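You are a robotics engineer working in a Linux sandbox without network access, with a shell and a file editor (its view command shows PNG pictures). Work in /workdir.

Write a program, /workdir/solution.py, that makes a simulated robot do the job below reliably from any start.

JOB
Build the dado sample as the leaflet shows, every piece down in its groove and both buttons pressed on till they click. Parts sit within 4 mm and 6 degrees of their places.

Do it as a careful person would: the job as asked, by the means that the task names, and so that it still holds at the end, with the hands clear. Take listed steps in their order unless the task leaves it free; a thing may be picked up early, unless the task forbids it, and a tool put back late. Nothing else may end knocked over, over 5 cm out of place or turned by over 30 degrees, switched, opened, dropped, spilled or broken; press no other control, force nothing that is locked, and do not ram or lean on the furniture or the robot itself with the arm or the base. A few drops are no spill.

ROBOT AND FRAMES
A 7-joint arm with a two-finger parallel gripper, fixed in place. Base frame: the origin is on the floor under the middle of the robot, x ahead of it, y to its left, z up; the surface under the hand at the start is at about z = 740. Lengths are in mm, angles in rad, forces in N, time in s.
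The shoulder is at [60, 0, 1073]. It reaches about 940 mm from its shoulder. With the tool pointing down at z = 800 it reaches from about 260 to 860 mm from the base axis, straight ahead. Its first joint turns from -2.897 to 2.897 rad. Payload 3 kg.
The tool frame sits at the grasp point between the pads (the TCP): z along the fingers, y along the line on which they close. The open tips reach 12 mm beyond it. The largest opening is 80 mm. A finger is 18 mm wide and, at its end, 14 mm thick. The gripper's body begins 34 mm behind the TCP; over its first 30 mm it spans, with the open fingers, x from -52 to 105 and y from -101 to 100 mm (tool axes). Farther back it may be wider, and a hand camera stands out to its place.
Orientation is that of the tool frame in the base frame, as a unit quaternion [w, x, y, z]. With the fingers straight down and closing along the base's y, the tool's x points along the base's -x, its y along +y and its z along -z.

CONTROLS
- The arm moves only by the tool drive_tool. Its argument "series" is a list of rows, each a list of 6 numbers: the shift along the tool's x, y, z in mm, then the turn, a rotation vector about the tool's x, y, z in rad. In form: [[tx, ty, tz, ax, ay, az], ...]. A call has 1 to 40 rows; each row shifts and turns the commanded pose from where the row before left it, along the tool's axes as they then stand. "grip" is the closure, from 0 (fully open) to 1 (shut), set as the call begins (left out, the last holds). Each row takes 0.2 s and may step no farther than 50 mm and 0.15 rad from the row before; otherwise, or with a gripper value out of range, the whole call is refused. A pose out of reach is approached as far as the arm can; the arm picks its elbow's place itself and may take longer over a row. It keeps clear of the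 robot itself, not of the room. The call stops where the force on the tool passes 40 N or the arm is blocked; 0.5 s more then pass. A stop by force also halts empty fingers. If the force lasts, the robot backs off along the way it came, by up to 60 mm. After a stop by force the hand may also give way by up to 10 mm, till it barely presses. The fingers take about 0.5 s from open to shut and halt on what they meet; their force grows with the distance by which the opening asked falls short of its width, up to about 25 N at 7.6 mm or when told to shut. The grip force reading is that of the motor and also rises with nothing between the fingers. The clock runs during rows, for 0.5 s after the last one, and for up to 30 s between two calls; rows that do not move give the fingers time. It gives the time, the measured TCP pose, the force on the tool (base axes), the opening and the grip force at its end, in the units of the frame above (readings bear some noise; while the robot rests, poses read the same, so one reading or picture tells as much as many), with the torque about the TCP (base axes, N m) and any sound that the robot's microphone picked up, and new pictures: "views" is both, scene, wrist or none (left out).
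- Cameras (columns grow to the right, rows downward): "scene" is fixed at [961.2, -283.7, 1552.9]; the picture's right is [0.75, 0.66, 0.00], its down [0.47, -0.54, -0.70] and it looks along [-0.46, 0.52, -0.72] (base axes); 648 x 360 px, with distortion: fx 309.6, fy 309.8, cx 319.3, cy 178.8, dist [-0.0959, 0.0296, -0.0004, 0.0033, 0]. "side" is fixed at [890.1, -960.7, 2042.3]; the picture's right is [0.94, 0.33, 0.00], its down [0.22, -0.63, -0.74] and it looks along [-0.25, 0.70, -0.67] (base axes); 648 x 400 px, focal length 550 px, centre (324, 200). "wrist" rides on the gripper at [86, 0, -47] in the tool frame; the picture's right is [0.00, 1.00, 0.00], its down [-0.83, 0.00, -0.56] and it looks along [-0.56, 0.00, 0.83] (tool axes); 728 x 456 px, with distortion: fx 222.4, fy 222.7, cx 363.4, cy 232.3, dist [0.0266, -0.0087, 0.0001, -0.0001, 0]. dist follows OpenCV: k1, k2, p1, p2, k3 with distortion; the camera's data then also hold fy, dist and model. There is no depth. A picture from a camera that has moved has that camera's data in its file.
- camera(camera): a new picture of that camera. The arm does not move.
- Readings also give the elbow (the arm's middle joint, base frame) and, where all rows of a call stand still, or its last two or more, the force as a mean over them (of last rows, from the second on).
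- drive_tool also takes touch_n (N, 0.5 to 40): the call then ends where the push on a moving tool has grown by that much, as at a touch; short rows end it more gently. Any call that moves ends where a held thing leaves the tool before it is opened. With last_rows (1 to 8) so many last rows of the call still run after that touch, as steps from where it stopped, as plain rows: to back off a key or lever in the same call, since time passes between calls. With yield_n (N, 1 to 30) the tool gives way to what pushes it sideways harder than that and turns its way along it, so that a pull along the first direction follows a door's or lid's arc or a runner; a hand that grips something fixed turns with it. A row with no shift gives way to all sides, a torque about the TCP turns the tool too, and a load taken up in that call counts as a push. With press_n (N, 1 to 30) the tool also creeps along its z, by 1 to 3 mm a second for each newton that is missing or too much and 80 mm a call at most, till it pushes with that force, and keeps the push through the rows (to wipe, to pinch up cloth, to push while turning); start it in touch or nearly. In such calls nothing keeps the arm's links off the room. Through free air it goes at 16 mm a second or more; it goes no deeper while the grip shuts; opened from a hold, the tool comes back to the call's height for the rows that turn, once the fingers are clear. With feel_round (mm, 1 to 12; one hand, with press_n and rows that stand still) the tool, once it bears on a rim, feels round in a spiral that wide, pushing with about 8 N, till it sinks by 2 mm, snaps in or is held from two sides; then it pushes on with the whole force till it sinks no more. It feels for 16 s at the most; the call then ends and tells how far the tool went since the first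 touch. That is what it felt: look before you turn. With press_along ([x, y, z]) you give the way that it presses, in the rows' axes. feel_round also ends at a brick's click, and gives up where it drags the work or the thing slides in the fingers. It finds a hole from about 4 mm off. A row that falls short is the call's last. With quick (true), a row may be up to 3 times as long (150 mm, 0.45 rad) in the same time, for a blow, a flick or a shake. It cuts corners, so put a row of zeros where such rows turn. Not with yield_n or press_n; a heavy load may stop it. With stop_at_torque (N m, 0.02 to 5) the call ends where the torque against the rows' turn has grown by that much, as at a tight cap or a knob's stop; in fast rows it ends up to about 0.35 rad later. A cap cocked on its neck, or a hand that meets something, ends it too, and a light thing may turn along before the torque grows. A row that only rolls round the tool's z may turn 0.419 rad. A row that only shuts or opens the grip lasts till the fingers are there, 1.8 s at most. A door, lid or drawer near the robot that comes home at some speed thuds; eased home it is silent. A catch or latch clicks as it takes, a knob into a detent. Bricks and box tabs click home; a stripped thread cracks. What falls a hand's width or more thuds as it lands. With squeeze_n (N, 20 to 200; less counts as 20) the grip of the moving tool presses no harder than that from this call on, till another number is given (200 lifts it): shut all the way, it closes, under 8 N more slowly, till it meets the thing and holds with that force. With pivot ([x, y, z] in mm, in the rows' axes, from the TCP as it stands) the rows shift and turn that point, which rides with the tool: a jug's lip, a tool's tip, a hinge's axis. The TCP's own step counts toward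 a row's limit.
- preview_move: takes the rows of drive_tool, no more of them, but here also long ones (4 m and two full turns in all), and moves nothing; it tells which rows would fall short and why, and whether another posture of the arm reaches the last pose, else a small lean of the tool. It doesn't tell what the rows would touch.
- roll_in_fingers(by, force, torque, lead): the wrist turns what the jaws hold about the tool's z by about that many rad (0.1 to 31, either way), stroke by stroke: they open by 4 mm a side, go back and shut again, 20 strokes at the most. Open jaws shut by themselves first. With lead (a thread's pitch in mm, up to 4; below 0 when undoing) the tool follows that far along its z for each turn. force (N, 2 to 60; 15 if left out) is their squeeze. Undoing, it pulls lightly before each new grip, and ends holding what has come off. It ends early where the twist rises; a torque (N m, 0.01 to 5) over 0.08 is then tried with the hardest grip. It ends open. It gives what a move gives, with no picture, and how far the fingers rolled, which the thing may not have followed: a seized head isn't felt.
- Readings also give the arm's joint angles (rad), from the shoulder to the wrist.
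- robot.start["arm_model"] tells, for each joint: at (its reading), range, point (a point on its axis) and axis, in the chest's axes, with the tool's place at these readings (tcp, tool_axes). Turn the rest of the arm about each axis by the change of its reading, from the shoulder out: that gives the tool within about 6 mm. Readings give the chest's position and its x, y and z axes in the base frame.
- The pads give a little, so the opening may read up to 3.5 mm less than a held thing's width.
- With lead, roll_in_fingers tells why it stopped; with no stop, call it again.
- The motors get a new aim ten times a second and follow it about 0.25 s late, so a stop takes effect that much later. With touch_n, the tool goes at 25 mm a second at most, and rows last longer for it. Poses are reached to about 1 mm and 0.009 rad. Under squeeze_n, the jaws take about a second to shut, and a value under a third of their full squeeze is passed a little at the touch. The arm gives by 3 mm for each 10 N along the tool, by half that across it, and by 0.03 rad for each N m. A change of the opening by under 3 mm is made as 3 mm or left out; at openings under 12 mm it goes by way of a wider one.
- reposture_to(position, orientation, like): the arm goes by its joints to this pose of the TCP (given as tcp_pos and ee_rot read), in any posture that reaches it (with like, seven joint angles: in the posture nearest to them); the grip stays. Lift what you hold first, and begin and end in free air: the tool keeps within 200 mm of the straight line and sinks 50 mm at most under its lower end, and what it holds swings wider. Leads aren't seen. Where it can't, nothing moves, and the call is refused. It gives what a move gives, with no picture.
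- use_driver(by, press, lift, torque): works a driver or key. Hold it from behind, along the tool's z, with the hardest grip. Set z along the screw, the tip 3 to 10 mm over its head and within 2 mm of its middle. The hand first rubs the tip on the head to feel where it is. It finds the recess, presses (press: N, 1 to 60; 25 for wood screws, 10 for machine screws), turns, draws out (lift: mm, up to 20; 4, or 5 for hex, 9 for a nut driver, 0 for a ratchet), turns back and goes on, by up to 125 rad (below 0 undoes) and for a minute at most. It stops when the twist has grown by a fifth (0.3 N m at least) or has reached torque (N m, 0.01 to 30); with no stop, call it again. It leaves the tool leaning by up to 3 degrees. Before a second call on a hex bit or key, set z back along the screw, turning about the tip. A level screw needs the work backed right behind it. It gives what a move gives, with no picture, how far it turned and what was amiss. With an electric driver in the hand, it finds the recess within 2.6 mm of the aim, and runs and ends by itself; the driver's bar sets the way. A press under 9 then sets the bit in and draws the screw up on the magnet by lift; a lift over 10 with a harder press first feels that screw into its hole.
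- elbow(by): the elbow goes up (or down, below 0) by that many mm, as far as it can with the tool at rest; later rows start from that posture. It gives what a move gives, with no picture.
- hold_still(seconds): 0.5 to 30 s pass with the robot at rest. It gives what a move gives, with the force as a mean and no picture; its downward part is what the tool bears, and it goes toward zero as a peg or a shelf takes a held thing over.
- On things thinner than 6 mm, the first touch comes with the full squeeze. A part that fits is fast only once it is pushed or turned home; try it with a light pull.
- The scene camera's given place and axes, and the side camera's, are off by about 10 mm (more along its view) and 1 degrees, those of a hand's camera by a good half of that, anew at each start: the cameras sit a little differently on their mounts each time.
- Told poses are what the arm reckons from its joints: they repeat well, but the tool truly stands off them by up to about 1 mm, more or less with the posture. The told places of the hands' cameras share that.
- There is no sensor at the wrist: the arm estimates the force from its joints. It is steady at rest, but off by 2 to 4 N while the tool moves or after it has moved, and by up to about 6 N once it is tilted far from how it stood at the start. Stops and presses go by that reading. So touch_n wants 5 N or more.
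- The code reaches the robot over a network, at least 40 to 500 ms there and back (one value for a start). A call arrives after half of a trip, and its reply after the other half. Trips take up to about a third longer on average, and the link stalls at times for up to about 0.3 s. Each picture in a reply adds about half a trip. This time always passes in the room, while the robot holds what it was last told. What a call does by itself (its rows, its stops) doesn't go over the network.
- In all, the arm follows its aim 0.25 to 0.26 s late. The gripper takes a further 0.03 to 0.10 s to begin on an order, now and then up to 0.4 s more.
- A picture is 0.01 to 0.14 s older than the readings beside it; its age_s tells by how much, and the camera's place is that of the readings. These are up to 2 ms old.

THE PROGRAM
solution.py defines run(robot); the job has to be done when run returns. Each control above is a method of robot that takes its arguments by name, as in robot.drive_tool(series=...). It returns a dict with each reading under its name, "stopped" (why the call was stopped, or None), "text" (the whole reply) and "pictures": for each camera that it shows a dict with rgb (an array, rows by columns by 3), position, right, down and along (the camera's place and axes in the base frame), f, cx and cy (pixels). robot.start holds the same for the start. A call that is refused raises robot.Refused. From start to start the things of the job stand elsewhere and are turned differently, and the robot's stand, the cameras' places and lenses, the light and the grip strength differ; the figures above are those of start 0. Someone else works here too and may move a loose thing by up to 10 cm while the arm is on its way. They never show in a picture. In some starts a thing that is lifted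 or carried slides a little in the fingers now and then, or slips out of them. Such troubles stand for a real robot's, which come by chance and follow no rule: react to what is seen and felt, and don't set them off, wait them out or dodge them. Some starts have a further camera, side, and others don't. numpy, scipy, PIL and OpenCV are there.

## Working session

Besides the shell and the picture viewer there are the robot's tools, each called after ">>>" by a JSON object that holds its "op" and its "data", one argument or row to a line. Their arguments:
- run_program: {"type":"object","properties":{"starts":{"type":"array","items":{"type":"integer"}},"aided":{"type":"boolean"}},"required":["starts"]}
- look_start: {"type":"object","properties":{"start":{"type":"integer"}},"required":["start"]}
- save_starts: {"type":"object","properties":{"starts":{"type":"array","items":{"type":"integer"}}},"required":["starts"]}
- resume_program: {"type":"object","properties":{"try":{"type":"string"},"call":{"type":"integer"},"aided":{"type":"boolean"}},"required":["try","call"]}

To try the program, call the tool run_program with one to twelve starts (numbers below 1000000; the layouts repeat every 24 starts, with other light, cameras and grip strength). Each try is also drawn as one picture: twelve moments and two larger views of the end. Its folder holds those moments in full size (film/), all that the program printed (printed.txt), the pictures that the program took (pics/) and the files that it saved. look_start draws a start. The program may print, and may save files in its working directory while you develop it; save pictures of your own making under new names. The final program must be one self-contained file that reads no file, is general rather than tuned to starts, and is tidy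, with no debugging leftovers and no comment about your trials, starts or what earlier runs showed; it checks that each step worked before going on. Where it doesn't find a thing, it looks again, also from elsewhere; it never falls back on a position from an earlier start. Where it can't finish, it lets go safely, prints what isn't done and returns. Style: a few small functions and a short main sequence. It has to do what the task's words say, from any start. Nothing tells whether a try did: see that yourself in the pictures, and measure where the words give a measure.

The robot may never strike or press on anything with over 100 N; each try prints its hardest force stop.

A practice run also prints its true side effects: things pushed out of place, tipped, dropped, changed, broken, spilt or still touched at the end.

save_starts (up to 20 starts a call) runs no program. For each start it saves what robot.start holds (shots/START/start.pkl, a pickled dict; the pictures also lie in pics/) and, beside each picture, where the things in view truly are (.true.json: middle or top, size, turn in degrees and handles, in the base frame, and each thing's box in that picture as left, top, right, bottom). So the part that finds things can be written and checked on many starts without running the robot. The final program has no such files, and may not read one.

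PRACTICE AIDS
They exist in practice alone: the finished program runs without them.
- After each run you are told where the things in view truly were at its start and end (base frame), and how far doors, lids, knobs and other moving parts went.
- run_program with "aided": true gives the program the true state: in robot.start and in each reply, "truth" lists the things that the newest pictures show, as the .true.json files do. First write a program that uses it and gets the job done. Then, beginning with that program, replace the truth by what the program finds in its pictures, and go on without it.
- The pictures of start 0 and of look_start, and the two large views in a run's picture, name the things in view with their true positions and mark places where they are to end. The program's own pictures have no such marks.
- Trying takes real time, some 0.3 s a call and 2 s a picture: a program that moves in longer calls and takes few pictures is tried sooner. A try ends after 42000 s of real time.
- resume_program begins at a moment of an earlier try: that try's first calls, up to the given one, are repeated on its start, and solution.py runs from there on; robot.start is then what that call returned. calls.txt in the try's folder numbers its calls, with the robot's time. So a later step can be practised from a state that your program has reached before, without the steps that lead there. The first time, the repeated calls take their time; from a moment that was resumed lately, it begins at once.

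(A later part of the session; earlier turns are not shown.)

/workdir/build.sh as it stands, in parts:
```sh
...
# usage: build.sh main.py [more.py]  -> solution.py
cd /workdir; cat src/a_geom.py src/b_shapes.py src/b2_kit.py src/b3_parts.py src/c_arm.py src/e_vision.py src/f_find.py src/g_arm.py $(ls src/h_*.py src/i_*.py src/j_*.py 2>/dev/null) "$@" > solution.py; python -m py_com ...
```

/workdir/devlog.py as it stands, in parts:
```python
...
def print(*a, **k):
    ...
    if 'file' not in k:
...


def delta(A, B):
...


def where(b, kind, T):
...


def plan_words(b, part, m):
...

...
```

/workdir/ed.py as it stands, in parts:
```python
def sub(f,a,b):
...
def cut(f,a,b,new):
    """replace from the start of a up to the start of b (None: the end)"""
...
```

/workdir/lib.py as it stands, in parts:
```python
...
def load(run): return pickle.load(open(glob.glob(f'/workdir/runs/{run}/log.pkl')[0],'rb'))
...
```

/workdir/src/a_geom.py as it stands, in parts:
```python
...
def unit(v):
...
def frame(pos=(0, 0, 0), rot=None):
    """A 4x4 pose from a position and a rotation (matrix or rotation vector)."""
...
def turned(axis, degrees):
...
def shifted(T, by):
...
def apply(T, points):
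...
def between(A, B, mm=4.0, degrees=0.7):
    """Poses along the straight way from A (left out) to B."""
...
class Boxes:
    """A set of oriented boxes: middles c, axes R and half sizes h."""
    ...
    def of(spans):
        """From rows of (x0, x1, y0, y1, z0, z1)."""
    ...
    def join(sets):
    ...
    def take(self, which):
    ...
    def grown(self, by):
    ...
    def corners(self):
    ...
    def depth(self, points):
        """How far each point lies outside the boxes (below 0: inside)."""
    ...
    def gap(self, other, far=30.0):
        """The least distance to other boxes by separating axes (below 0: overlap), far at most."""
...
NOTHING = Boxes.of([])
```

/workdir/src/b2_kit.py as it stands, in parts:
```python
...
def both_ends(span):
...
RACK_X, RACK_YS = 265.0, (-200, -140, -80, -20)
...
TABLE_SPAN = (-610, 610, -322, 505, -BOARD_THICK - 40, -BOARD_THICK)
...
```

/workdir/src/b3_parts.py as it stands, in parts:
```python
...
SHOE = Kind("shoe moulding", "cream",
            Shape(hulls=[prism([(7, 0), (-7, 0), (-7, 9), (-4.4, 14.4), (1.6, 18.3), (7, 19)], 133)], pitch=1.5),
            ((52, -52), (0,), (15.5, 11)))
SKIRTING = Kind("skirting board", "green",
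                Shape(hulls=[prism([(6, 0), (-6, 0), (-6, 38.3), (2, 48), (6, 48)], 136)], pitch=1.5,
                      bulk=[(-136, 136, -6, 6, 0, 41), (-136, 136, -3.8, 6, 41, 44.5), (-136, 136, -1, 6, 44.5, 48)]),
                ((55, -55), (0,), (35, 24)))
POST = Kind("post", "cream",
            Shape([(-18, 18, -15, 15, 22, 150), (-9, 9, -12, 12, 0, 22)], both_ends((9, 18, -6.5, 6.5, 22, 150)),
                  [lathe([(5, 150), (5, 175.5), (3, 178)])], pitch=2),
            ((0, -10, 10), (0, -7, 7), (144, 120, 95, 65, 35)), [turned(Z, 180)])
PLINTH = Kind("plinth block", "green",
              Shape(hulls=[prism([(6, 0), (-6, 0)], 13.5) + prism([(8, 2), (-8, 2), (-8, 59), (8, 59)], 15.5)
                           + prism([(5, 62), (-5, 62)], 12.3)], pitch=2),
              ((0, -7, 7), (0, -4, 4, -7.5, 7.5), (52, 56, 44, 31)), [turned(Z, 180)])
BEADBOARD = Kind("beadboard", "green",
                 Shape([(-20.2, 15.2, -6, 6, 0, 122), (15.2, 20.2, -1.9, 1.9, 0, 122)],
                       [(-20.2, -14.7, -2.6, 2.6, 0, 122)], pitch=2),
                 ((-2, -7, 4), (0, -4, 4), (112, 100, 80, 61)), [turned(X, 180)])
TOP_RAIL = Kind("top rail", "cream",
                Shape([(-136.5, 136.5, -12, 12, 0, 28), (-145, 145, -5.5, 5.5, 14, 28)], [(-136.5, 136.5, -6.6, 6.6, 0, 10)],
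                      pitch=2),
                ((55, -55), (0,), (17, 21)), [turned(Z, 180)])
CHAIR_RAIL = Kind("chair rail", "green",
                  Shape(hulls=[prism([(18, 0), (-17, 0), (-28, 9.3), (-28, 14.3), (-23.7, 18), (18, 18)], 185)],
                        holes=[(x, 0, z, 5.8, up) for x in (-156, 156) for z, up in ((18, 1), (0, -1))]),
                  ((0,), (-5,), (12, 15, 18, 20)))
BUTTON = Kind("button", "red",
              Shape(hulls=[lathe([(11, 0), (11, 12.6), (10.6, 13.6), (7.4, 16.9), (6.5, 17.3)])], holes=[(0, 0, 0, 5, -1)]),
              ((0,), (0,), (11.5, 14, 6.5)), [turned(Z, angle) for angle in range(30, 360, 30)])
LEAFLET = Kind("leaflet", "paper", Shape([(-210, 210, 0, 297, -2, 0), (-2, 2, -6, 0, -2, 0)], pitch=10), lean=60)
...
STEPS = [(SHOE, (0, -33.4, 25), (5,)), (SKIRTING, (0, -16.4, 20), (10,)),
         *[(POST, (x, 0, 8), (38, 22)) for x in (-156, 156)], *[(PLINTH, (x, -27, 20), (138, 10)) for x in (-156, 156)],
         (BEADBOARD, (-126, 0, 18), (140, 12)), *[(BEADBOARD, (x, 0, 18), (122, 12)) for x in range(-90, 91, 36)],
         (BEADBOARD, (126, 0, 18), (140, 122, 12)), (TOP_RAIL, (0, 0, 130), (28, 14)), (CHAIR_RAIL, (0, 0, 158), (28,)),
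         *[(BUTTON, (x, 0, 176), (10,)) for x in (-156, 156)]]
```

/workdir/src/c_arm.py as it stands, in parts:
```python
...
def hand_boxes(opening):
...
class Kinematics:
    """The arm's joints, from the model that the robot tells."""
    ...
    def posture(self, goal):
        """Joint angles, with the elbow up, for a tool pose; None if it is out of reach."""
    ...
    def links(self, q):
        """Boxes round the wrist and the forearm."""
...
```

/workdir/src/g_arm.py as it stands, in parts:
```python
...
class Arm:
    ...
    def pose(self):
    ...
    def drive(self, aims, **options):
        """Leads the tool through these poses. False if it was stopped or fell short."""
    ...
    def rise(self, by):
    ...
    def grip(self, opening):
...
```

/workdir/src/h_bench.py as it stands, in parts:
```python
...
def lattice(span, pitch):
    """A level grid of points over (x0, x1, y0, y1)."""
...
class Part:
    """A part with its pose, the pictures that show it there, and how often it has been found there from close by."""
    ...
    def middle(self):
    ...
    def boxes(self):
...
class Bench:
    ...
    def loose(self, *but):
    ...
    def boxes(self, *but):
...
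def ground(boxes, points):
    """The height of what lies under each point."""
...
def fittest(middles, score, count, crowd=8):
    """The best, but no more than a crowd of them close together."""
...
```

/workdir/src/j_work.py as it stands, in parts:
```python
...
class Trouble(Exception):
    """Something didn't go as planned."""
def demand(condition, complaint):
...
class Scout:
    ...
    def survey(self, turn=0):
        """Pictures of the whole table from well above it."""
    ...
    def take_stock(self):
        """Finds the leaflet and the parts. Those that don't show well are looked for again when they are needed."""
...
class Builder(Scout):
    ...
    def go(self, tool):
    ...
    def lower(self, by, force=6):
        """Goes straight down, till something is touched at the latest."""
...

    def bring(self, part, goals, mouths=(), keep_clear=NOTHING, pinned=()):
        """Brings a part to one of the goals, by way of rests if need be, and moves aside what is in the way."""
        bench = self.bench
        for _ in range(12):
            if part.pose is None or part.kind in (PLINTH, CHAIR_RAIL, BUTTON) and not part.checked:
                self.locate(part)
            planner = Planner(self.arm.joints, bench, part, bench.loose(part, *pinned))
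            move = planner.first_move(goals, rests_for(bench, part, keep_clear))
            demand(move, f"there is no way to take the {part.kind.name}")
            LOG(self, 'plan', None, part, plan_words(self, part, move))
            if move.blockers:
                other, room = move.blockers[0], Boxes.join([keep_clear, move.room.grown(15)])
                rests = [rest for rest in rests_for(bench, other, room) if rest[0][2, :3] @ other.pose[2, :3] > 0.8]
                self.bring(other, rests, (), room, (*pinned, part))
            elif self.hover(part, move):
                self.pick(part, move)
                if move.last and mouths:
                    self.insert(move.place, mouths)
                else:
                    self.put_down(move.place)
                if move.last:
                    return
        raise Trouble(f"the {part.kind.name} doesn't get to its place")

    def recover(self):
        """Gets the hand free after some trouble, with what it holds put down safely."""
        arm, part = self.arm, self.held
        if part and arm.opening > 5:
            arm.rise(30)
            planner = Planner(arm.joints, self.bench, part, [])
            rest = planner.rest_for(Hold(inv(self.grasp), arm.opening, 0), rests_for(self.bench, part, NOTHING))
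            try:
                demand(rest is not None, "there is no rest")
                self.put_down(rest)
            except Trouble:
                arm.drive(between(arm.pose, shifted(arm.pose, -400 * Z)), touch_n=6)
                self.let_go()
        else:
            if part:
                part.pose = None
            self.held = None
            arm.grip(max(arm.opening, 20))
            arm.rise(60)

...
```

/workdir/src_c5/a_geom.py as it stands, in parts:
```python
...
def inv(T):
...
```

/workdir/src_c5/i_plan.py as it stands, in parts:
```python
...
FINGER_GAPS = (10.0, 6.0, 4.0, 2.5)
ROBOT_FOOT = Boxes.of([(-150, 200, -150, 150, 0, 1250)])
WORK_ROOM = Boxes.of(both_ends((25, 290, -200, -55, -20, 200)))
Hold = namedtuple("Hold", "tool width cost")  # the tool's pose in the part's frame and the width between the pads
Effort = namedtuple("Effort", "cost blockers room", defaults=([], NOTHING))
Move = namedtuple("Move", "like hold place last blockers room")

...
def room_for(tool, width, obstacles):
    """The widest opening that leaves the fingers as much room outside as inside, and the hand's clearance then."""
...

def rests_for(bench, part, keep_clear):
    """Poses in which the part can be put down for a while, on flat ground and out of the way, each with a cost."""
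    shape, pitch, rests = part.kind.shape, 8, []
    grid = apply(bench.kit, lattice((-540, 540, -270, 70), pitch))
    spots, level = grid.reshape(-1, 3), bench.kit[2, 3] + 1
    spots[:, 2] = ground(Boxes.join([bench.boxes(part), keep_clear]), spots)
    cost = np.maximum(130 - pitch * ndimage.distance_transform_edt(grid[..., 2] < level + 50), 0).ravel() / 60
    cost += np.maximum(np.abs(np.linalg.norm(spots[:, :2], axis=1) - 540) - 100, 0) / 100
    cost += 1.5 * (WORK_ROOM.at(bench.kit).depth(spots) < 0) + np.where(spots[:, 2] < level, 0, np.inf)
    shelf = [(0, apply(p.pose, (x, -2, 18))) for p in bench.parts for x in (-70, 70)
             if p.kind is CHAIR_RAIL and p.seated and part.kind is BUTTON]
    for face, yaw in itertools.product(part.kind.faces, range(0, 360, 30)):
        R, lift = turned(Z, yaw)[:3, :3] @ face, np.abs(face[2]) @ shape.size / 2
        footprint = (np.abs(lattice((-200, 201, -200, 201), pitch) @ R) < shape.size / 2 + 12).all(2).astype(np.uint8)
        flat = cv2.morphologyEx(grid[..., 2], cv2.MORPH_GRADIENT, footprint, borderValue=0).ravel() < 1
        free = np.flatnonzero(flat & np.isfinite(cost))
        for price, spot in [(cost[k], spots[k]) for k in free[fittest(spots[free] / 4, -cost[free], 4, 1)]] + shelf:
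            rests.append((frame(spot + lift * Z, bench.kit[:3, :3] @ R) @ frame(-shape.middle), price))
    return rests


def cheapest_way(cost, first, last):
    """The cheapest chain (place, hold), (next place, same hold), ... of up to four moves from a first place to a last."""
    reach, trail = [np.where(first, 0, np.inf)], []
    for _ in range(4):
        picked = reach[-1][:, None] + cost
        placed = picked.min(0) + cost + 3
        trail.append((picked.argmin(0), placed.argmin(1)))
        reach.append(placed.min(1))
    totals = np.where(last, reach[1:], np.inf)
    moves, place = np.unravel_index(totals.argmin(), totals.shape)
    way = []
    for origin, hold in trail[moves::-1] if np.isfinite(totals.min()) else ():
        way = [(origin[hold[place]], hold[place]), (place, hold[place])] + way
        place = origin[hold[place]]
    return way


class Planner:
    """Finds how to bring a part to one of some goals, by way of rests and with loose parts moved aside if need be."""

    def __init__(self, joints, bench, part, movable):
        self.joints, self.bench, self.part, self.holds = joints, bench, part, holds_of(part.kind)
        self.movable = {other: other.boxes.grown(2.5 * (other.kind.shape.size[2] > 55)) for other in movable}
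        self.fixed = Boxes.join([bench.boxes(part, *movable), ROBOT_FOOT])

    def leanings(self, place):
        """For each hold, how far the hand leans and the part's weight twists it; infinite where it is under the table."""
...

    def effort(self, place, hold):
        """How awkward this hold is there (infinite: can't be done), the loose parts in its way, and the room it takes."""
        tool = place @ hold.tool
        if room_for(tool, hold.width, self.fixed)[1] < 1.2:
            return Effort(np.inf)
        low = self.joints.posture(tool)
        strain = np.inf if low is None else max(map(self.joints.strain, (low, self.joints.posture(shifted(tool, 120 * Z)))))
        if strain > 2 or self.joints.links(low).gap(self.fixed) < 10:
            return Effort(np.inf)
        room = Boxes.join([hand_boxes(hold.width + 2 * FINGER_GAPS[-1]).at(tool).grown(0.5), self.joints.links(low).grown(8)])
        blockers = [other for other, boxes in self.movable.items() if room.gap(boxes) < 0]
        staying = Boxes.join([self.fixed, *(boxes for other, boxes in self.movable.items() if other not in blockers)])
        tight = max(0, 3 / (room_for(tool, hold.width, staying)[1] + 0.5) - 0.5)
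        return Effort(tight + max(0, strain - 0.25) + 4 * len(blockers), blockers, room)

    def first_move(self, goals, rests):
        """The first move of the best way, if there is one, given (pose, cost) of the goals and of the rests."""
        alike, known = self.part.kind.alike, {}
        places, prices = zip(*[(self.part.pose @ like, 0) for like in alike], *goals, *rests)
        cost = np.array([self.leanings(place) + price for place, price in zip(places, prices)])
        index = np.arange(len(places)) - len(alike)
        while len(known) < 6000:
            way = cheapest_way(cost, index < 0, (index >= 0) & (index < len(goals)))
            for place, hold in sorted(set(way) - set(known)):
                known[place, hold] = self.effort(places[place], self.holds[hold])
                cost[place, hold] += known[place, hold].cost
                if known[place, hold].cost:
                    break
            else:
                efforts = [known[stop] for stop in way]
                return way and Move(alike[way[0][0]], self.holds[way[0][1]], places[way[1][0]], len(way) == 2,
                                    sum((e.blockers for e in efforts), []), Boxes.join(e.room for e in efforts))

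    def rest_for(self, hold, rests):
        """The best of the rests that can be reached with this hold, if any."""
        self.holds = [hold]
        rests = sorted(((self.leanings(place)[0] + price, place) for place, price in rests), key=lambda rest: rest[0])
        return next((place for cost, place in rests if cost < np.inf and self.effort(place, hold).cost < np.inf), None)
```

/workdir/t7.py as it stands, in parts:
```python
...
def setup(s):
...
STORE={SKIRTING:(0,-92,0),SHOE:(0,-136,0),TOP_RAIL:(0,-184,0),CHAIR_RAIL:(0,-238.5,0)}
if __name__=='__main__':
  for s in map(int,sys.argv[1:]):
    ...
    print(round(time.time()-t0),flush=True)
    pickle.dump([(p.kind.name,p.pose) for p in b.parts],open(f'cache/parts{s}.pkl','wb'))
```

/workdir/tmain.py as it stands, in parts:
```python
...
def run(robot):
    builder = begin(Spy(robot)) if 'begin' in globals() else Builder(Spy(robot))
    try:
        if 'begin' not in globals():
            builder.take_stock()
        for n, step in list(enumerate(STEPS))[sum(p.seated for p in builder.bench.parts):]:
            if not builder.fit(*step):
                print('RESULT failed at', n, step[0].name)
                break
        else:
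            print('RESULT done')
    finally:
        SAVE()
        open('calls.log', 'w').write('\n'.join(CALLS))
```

```bash
cd /workdir && python - <<'E'
from ed import *
sub('b3_parts.py','((0,), (0,), (11.5, 14, 6.5))','((0,), (0, -3, 3), (11.5, 14, 6.5, 3))')
sub('i_plan.py','WORK_ROOM = Boxes.of(both_ends((25, 290, -200, -55, -20, 200)))','WORK_ROOM = Boxes.of([(-290, 290, -200, -55, -20, 40)])')
cut('i_plan.py','def rests_for(','def cheapest_way(','''def rests_for(bench, part, keep_clear=NOTHING):
    """Poses in which the part can be put down for a while, on flat ground and away from tall things, each with a cost."""
    shape, pitch, rests = part.kind.shape, 8, []
    plan = lattice((-540, 540, -270, 0), pitch)
    grid = apply(bench.kit, plan)
    spots, level = grid.reshape(-1, 3), bench.kit[2, 3] + 1
    spots[:, 2] = ground(Boxes.join([bench.boxes(part), keep_clear]), spots)
    cost = np.maximum(130 - pitch * ndimage.distance_transform_edt(grid[..., 2] < level + 50), 0).ravel() / 60
    cost += np.maximum(np.abs(np.linalg.norm(spots[:, :2], axis=1) - 540) - 100, 0) / 100
    cost += np.linalg.norm(plan + 130 * Y, axis=2).ravel() / 600 + np.where(spots[:, 2] < level, 0, np.inf)
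    for face, yaw in itertools.product(part.kind.faces, range(0, 360, 30)):
        R, lift = turned(Z, yaw)[:3, :3] @ face, np.abs(face[2]) @ shape.size / 2
        footprint = (np.abs(lattice((-200, 201, -200, 201), pitch) @ R) < shape.size / 2 + 12).all(2).astype(np.uint8)
        flat = cv2.morphologyEx(grid[..., 2], cv2.MORPH_GRADIENT, footprint, borderValue=0).ravel() < 1
        free = np.flatnonzero(flat & np.isfinite(cost) & (not part.kind.round or abs(face[2, 2]) > 0.9))
        for k in free[fittest(spots[free] / 4, -cost[free], 4, 1)]:
            rests.append((frame(spots[k] + lift * Z, bench.kit[:3, :3] @ R) @ frame(-shape.middle), cost[k]))
    if part.kind.round and not any(other.kind is BEADBOARD for other in bench.loose()):
        for x, y, yaw, side in itertools.product((-RACK_X, RACK_X), RACK_YS[:2], (90, 270), (90, 270)):
            cradled = frame((x, y, 26.8)) @ turned(Z, yaw) @ turned(X, side)  # on its side over an empty slot, so it can't roll
            rests.append((bench.kit @ cradled @ frame(-shape.middle), 0))
    return rests


''')
cut('i_plan.py','    def effort(self','    def rest_for(','''    def effort(self, place, hold):
        """How awkward this hold is there (infinite: can't be done), the loose parts in its way, and the room it takes."""
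        tool = place @ hold.tool
        hand = hand_boxes(hold.width + 2 * FINGER_GAPS[-1]).at(tool)
        if hand.gap(self.fixed, 2) < 1.2:
            return Effort(np.inf)
        low = self.joints.posture(tool)
        strain = np.inf if low is None else max(map(self.joints.strain, (low, self.joints.posture(shifted(tool, 120 * Z)))))
        if strain > 2 or self.joints.links(low).gap(self.fixed) < 10:
            return OUT_OF_REACH
        room = Boxes.join([hand.grown(0.5), self.joints.links(low).grown(8)])
        blockers = [other for other, boxes in self.movable.items() if room.gap(boxes, 1) < 0]
        staying = Boxes.join([self.fixed, *(boxes for other, boxes in self.movable.items() if other not in blockers)])
        tight = max(0, 3 / (room_for(tool, hold.width, staying)[1] + 0.5) - 0.5)
        return Effort(tight + max(0, strain - 0.25) + 6 * len(blockers), blockers, room)

    def first_move(self, goals, rests):
        """The first move of the best way, if there is one, given (pose, cost) of the goals and of the rests."""
        alike, known = self.part.kind.alike, {}
        places, prices = zip(*[(self.part.pose @ like, 0) for like in alike], *goals, *rests)
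        cost = np.array([self.leanings(place) + price + 0.2 for place, price in zip(places, prices)], np.float32)
        index, turns = np.arange(len(places)) - len(alike), np.array([hold.tool[:3, :3] for hold in self.holds])
        while len(known) < 6000:
            way = cheapest_way(cost, index < 0, (index >= 0) & (index < len(goals)))
            for place, hold in sorted(set(way) - set(known)):
                effort = known[place, hold] = self.effort(places[place], self.holds[hold])
                cost[place, hold] += effort.cost - 0.2
                if effort is OUT_OF_REACH:
                    cost[place, (turns == turns[hold]).all((1, 2))] += 3
                if effort.cost > 0.2:
                    break
            else:
                efforts = [known[stop] for stop in way]
                return way and Move(alike[way[0][0]], self.holds[way[0][1]], places[way[1][0]], len(way) == 2,
                                    sum((e.blockers for e in efforts), []), Boxes.join(e.room for e in efforts))

''')
sub('i_plan.py','Move = namedtuple(','OUT_OF_REACH = Effort(np.inf)\nMove = namedtuple(')
sub('i_plan.py','reach, trail = [np.where(first, 0, np.inf)], []','reach, trail = [np.where(first, 0, np.inf).astype(cost.dtype)], []')
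cut('i_plan.py','def cheapest_way(','class Planner','''def cheapest_way(cost, first, last):
    """The cheapest chain (place, hold), (next place, same hold), ... of up to four moves from a first place to a last."""
    reach, trail, best, way = np.where(first, 0, np.inf).astype(cost.dtype), [], np.inf, []
    while len(trail) < 4 and reach.min() + 3 < best:
        trail.append((reach, (reach[:, None] + cost).min(0)))
        reach = (trail[-1][1] + cost).min(1) + 3
        place = np.where(last, reach, np.inf).argmin()
        if last[place] and reach[place] < best:
            best, way = reach[place], []
            for before, held in trail[::-1]:
                hold = (held + cost[place]).argmin()
                way = [((before + cost[:, hold]).argmin(), hold), (place, hold)] + way
                place = way[0][0]
    return way


''')
cut('j_work.py','    def bring(self','    def recover(','''    def rake(self, part):
        """Pushes a part that lies against or on a ledge clear of it with the open fingers, so that they get round it."""
        arm, obstacles = self.arm, self.bench.boxes(part)
        across = unit(np.cross(Z, part.pose[:3, part.kind.shape.size.argmax()]))
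        half, steps = np.ptp(part.boxes.corners() @ across) / 2, np.arange(-50, 51)
        heights = ground(obstacles, part.middle + np.outer(steps, across))
        if heights[0] < heights[-1]:
            across, heights = -across, heights[::-1]
        ledge, top = steps[heights > heights[0] - 1].max(), part.boxes.corners()[:, 2].max()
        end = apply(inv(self.bench.kit), part.middle + (ledge + 20 + half) * across)
        demand(ledge < 25 and top > heights[0] + 4 and end[1] > TABLE_SPAN[2] + 10, f"there is no way to take the {part.kind.name}")
        start = (part.middle - (half + 15) * across) * (1, 1, 0) + (heights[0] + 12) * Z
        tool = min((frame(start, np.c_[x, np.cross(x, Z), -Z]) for x in (across, -across)),
                   key=lambda T: arm.joints.strain(arm.joints.posture(T)) - hand_boxes(80).at(T).gap(obstacles.take(obstacles.c[:, 2] > heights[0] + 10)))
        arm.grip(80)
        self.go(shifted(tool, 40 * Z))
        self.lower(44)
        arm.rise(1.5)
        arm.drive(between(arm.pose, shifted(arm.pose, ((part.middle - arm.pose[:3, 3]) @ across + ledge + 11) * across), 1.5), touch_n=12)
        LOG(self, 'rake', None, part, ledge, delta(tool, arm.pose), arm.reply['stopped'])
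        arm.drive([shifted(arm.pose, -4 * across)])
        arm.rise(60)
        self.locate(part)

    def park(self, part, keep_clear=NOTHING, pinned=()):
        """Puts a part aside, the same way up."""
        keep_clear = Boxes.join([keep_clear, WORK_ROOM.at(self.bench.kit)])
        rests = [rest for rest in rests_for(self.bench, part, keep_clear) if rest[0][2, :3] @ part.pose[2, :3] > 0.8]
        self.bring(part, rests, (), keep_clear, pinned)

    def bring(self, part, goals, mouths=(), keep_clear=NOTHING, pinned=()):
        """Brings a part to one of the goals, by way of rests if need be, and moves aside what is in the way."""
        bench = self.bench
        for _ in range(12):
            if part.pose is None or part.kind in (PLINTH, CHAIR_RAIL, BUTTON) and not part.checked:
                self.locate(part)
            planner = Planner(self.arm.joints, bench, part, bench.loose(part, *pinned))
            move = planner.first_move(goals, rests_for(bench, part, keep_clear))
            LOG(self, 'plan', None, part, move and plan_words(self, part, move))
            if not move:
                self.rake(part)
            elif move.blockers:
                self.park(move.blockers[0], Boxes.join([keep_clear, move.room.grown(15)]), (*pinned, part))
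            elif self.hover(part, move):
                self.pick(part, move)
                if move.last and mouths:
                    self.insert(move.place, mouths)
                else:
                    self.put_down(move.place)
                if move.last:
                    return
        raise Trouble(f"the {part.kind.name} doesn't get to its place")

    def fetch(self, part):
        """Brings a small part to the front if it lies where the work will bar the way to it."""
        for _ in range(3):
            if part.kind in (PLINTH, BUTTON) and part.pose is not None and BEHIND.depth(apply(inv(self.bench.kit), part.middle[None]))[0] < 0:
                try:
                    self.park(part)
                except Trouble as trouble:
                    print("Trying again:", trouble)
                    self.recover()

''')
sub('j_work.py','rests_for(self.bench, part, NOTHING))','rests_for(self.bench, part))')
sub('i_plan.py','Hold = namedtuple(','BEHIND = Boxes.of([(-330, 330, 40, 500, -100, 100)])\nHold = namedtuple(')
s=open('/workdir/tmain.py').read()
s=s.replace("            builder.take_stock()\n","            builder.take_stock()\n            for part in builder.bench.parts:\n                builder.fetch(part)\n")
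open('/workdir/tmain.py','w').write(s)
E
cat > t8.py <<'E'
from lib import *
from t7 import setup
KINDS={k.name:k for k in (LEAFLET,CHAIR_RAIL,SKIRTING,TOP_RAIL,SHOE,POST,PLINTH,BUTTON,BEADBOARD)}
def world(s):
    P,K,b=setup(s);b.parts=[]
    for n,T in pickle.load(open(f'cache/parts{s}.pkl','rb')):
        if n=='plinth block' and T[2,2]<-.9: T=T@PLINTH.flips[1]
        if n=='button' and abs(T[2,2])>.7 or n=='button' and s in (13,17):
            mid=apply(T,BUTTON.shape.middle);T=frame(mid,X*np.pi*(T[2,2]<.5))@frame(-BUTTON.shape.middle);T=shifted(T,Z*(ground(b.boxes(),mid[None])[0]+8.65-mid[2]))
        elif n=='button': continue
        b.parts.append(Part(KINDS[n],T))
    return P,K,b
LOG=lambda *a:None
import lib;lib.LOG=LOG;lib.plan_words=lambda *a:''
class Dry(Builder):
    def __init__(s,b,J): s.bench,s.out,s.held=b,[],None;s.arm=type('A',(),dict(joints=J))
    def locate(s,p): p.checked+=1
    def hover(s,p,m): return True
    def recover(s): pass
    def rake(s,p):
        at=apply(inv(s.bench.kit),p.middle)
        if p.kind is CHAIR_RAIL and at[1]>-305:
            s.out.append('RAKE');p.pose=s.bench.kit@frame((at[0],-308,-3),Z*np.pi*(p.pose[:3,0]@s.bench.kit[:3,0]<0))@frame(-p.kind.shape.middle);return
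        s.out.append('NONE %s %s'%(p.kind.name,at.round()));raise Trouble('')
    def pick(s,p,m): s.p,s.m=p,m
    def insert(s,place,mouths): s.put_down(place,True)
    def put_down(s,place,last=False):
        p,m,b=s.p,s.m,s.bench
        a=p.pose@m.like@m.hold.tool;c=m.place@m.hold.tool;o=b.boxes(p)
        la,lc=(np.degrees(np.arccos(np.clip(-T[2,2],-1,1)))*np.sign(T[2,0]+1e-3) for T in (a,c));ga,gc=(room_for(T,m.hold.width,o)[1] for T in (a,c))
        if abs(la)>20 or abs(lc)>20 or not last or min(ga,gc)<2 and p.kind not in (SHOE,SKIRTING): s.out.append('%s %.0f/%.0f'%(p.kind.name[:3],la,lc)+(' g%.1f'%min(ga,gc) if min(ga,gc)<2 else '')+('' if last else '@%d,%d'%tuple(apply(inv(b.kit),apply(m.place,p.kind.shape.middle))[:2])))
        p.pose=place
def dry(s):
    P,K,b=world(s);D=Dry(b,Kinematics(survey(s)[0]));t0=time.time()
    for p in b.parts: D.fetch(p)
    for kind,g,mouths in STEPS:
        goal=K@frame(g)
        c=[p for p in b.loose() if p.kind is kind]
        if not c: continue
        p=min(c,key=lambda p:np.linalg.norm(p.middle-goal[:3,3]))
        try: D.bring(p,[(goal@l,0) for l in kind.alike],mouths)
        except Trouble as e: D.out.append(str(e))
        p.pose,p.seated=goal,True
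    print('==',s,'|'.join(D.out),round(time.time()-t0),flush=True)
if __name__=='__main__':
  for s in map(int,sys.argv[1:]): dry(s)
E
export OMP_NUM_THREADS=1; (timeout 570 python t8.py 0 1 2 3 4 5 6 7 8 9 10 11 > v/a.txt 2>&1 & timeout 570 python t8.py 12 13 14 15 16 17 18 19 20 21 22 23 > v/b.txt 2>&1; wait); cat v/a.txt v/b.txt
```

```text
== 0 pli 0/-0@-460,-109|bea 0/0@395,-245|pli 35/35@-4,-141|pli -35/-35|bea 0/0@315,-245|pli -45/-45 55
== 1 but 0/0@-4,-221|bea 0/0@-452,-141|bea 0/0@-508,-253|pli 0/0@75,-213|pli -35/-35|bea 0/0@-356,-245|pli -45/-45|RAKE|cha 35/35|but 0/0 g1.8 65
== 2 pos 20/20|bea 0/0@316,-246|pli 10/10@4,-142|pli -35/-35|bea 0/0@-411,-110|pli -35/-35 59
== 3 pli 0/-0@-499,-173|bea 0/0@-395,-109|pli -10/-10@-3,-141|pli -35/-35|bea -0/-0@396,-245|pli -0/0@-3,-141|pli -35/-35 62
== 4 pos 0/-90@-92,-133|bea 0/0@219,-245|pli -10/-10@-68,-141|pli -35/-35|bea 0/0@-412,-165|pli -35/-35 44
== 5 NONE top rail [  -0. -184.   14.]||bea 0/0@219,-245|pli -35/-35|bea 0/0@-412,-229|pli -45/-45 36
== 6 NONE top rail [ -50. -175.   14.]||pos 20/-70@4,-213|bea 0/0@396,-245|pli -20/70@-83,-133|pli -35/-35|bea 0/0@-403,-117|pli 0/0@-3,-205|pli -45/-45|RAKE|NONE chair rail [ -85. -308.   -3.]| 53
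== 7 bea 0/0@403,-229|pli -45/-45|bea 0/0@-396,-245|pli 0/0@3,-141|pli -35/-35 45
== 8 pos -35/-35|bea 0/0@-452,-149|pli -10/-10@-132,-149|pli -35/-35|bea -20/-20@-380,-229|pli -35/-35|bea -0/-0@-508,-253|bea -35/-35@-156,-165 56
Trying again: 
Trying again: 
Trying again: 
== 9 NONE plinth block [152. 110.   4.]|NONE plinth block [152. 110.   4.]|NONE plinth block [152. 110.   4.]|bea 0/0@-372,-125|pli 55/-35@3,-141|pli -35/-35|NONE plinth block [152. 110.   4.]| 24
== 10 pli 0/0@-404,-173|bea 0/0@499,-253|pli -20/70@123,-237|pli -35/-35|bea 0/-0@395,-165|pli 0/90@123,-237|pli -35/-35|RAKE|cha 35/35 43
== 12 pos 45/-45|pos 22/20|bea 0/0@220,-246|pli 0/0@-3,-142|pli -35/-35|bea 0/0@-411,-110|pli 45/45@-3,-142|pli -45/-45 58
== 13 pos -20/-20|bea 0/-0@-404,-85|pli 70/70 g1.4@59,-141|pli -35/-35|bea 0/-0@-412,-229|bea 0/-0@-524,-149|pli -35/-35|RAKE|NONE button [ 469. -139.   -2.]| 44
== 14 pli 20/20@-4,-222|pos 55/-35|bea 0/0@-412,-94|pli -35/-35|bea 0/0@-452,-238|pli 0/0@3,-222|pli -45/-45 47
== 15 pli 0/-0@-388,-237|pos -20/-20|bea 0/-0@395,-245|pli -35/-35|bea -0/-0@-412,-229|bea -0/-0@-508,-253|pli -35/-35@-4,-141|pli -45/-45 49
== 16 pos -10/-10@-476,-157|pos -10/80|bea 0/-0@395,-245|pli 0/0@-4,-141|pli -35/-35|bea -0/0@-404,-117|pli 0/-0@-4,-141|pli -35/-35 54
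Trying again: 
Trying again: 
Trying again: 
== 17 NONE button [127.  96.  -2.]|NONE button [127.  96.  -2.]|NONE button [127.  96.  -2.]|pos 35/35@-460,-173|pos 45/-45|bea 0/0@219,-245|pli -35/-35|bea 0/0@-412,-229|pli -45/-45|NONE button [127.  96.  -2.]| 33
== 18 bea 0/0@403,-229|pli 0/-0@-4,-141|pli -35/-35|bea -0/0@-452,-237|pli 0/0@-4,-141|pli -35/-35 45
== 19 pli 0/-0@4,-221|but 10/10@-131,-245|bea 0/0@-515,-237|pli -35/-35|bea 0/0@396,-245|pli 0/0@-3,-221|pli -35/-35 47
== 20 bea 0/-0@-452,-221|pli -10/-10@3,-141|pli -35/-35|bea 0/-0@-180,-237|pli -35/-35|RAKE|NONE chair rail [  37. -308.   -3.]| 49
== 21 pos 20/-70@-124,-149|bea 0/0@-524,-165|pli 35/35@3,-141|pli -35/-35|bea 0/0@-404,-109|pli 20/20@-4,-141|pli -35/-35 57
== 22 bea 0/0@-507,-29|pli 10/10@4,-141|pli -35/-35|bea -0/0@-411,-133|pli 20/20@4,-141|pli -45/-45 46
```

```bash
cd /workdir; ls src; wc -l src/*.py; cat build.sh
```

```text
a_geom.py
b2_kit.py
b3_parts.py
b_shapes.py
c_arm.py
e_vision.py
f_find.py
g_arm.py
h_bench.py
i_plan.py
j_work.py
  122 src/a_geom.py
   23 src/b2_kit.py
   80 src/b3_parts.py
   88 src/b_shapes.py
   87 src/c_arm.py
  179 src/e_vision.py
   29 src/f_find.py
  117 src/g_arm.py
  316 src/h_bench.py
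  135 src/i_plan.py
  405 src/j_work.py
 1581 total
#!/bin/bash
# usage: build.sh main.py [more.py]  -> solution.py
cd /workdir; cat src/a_geom.py src/b_shapes.py src/b2_kit.py src/b3_parts.py src/c_arm.py src/e_vision.py src/f_find.py src/g_arm.py $(ls src/h_*.py src/i_*.py src/j_*.py 2>/dev/null) "$@" > solution.py; python -m py_compile solution.py
```

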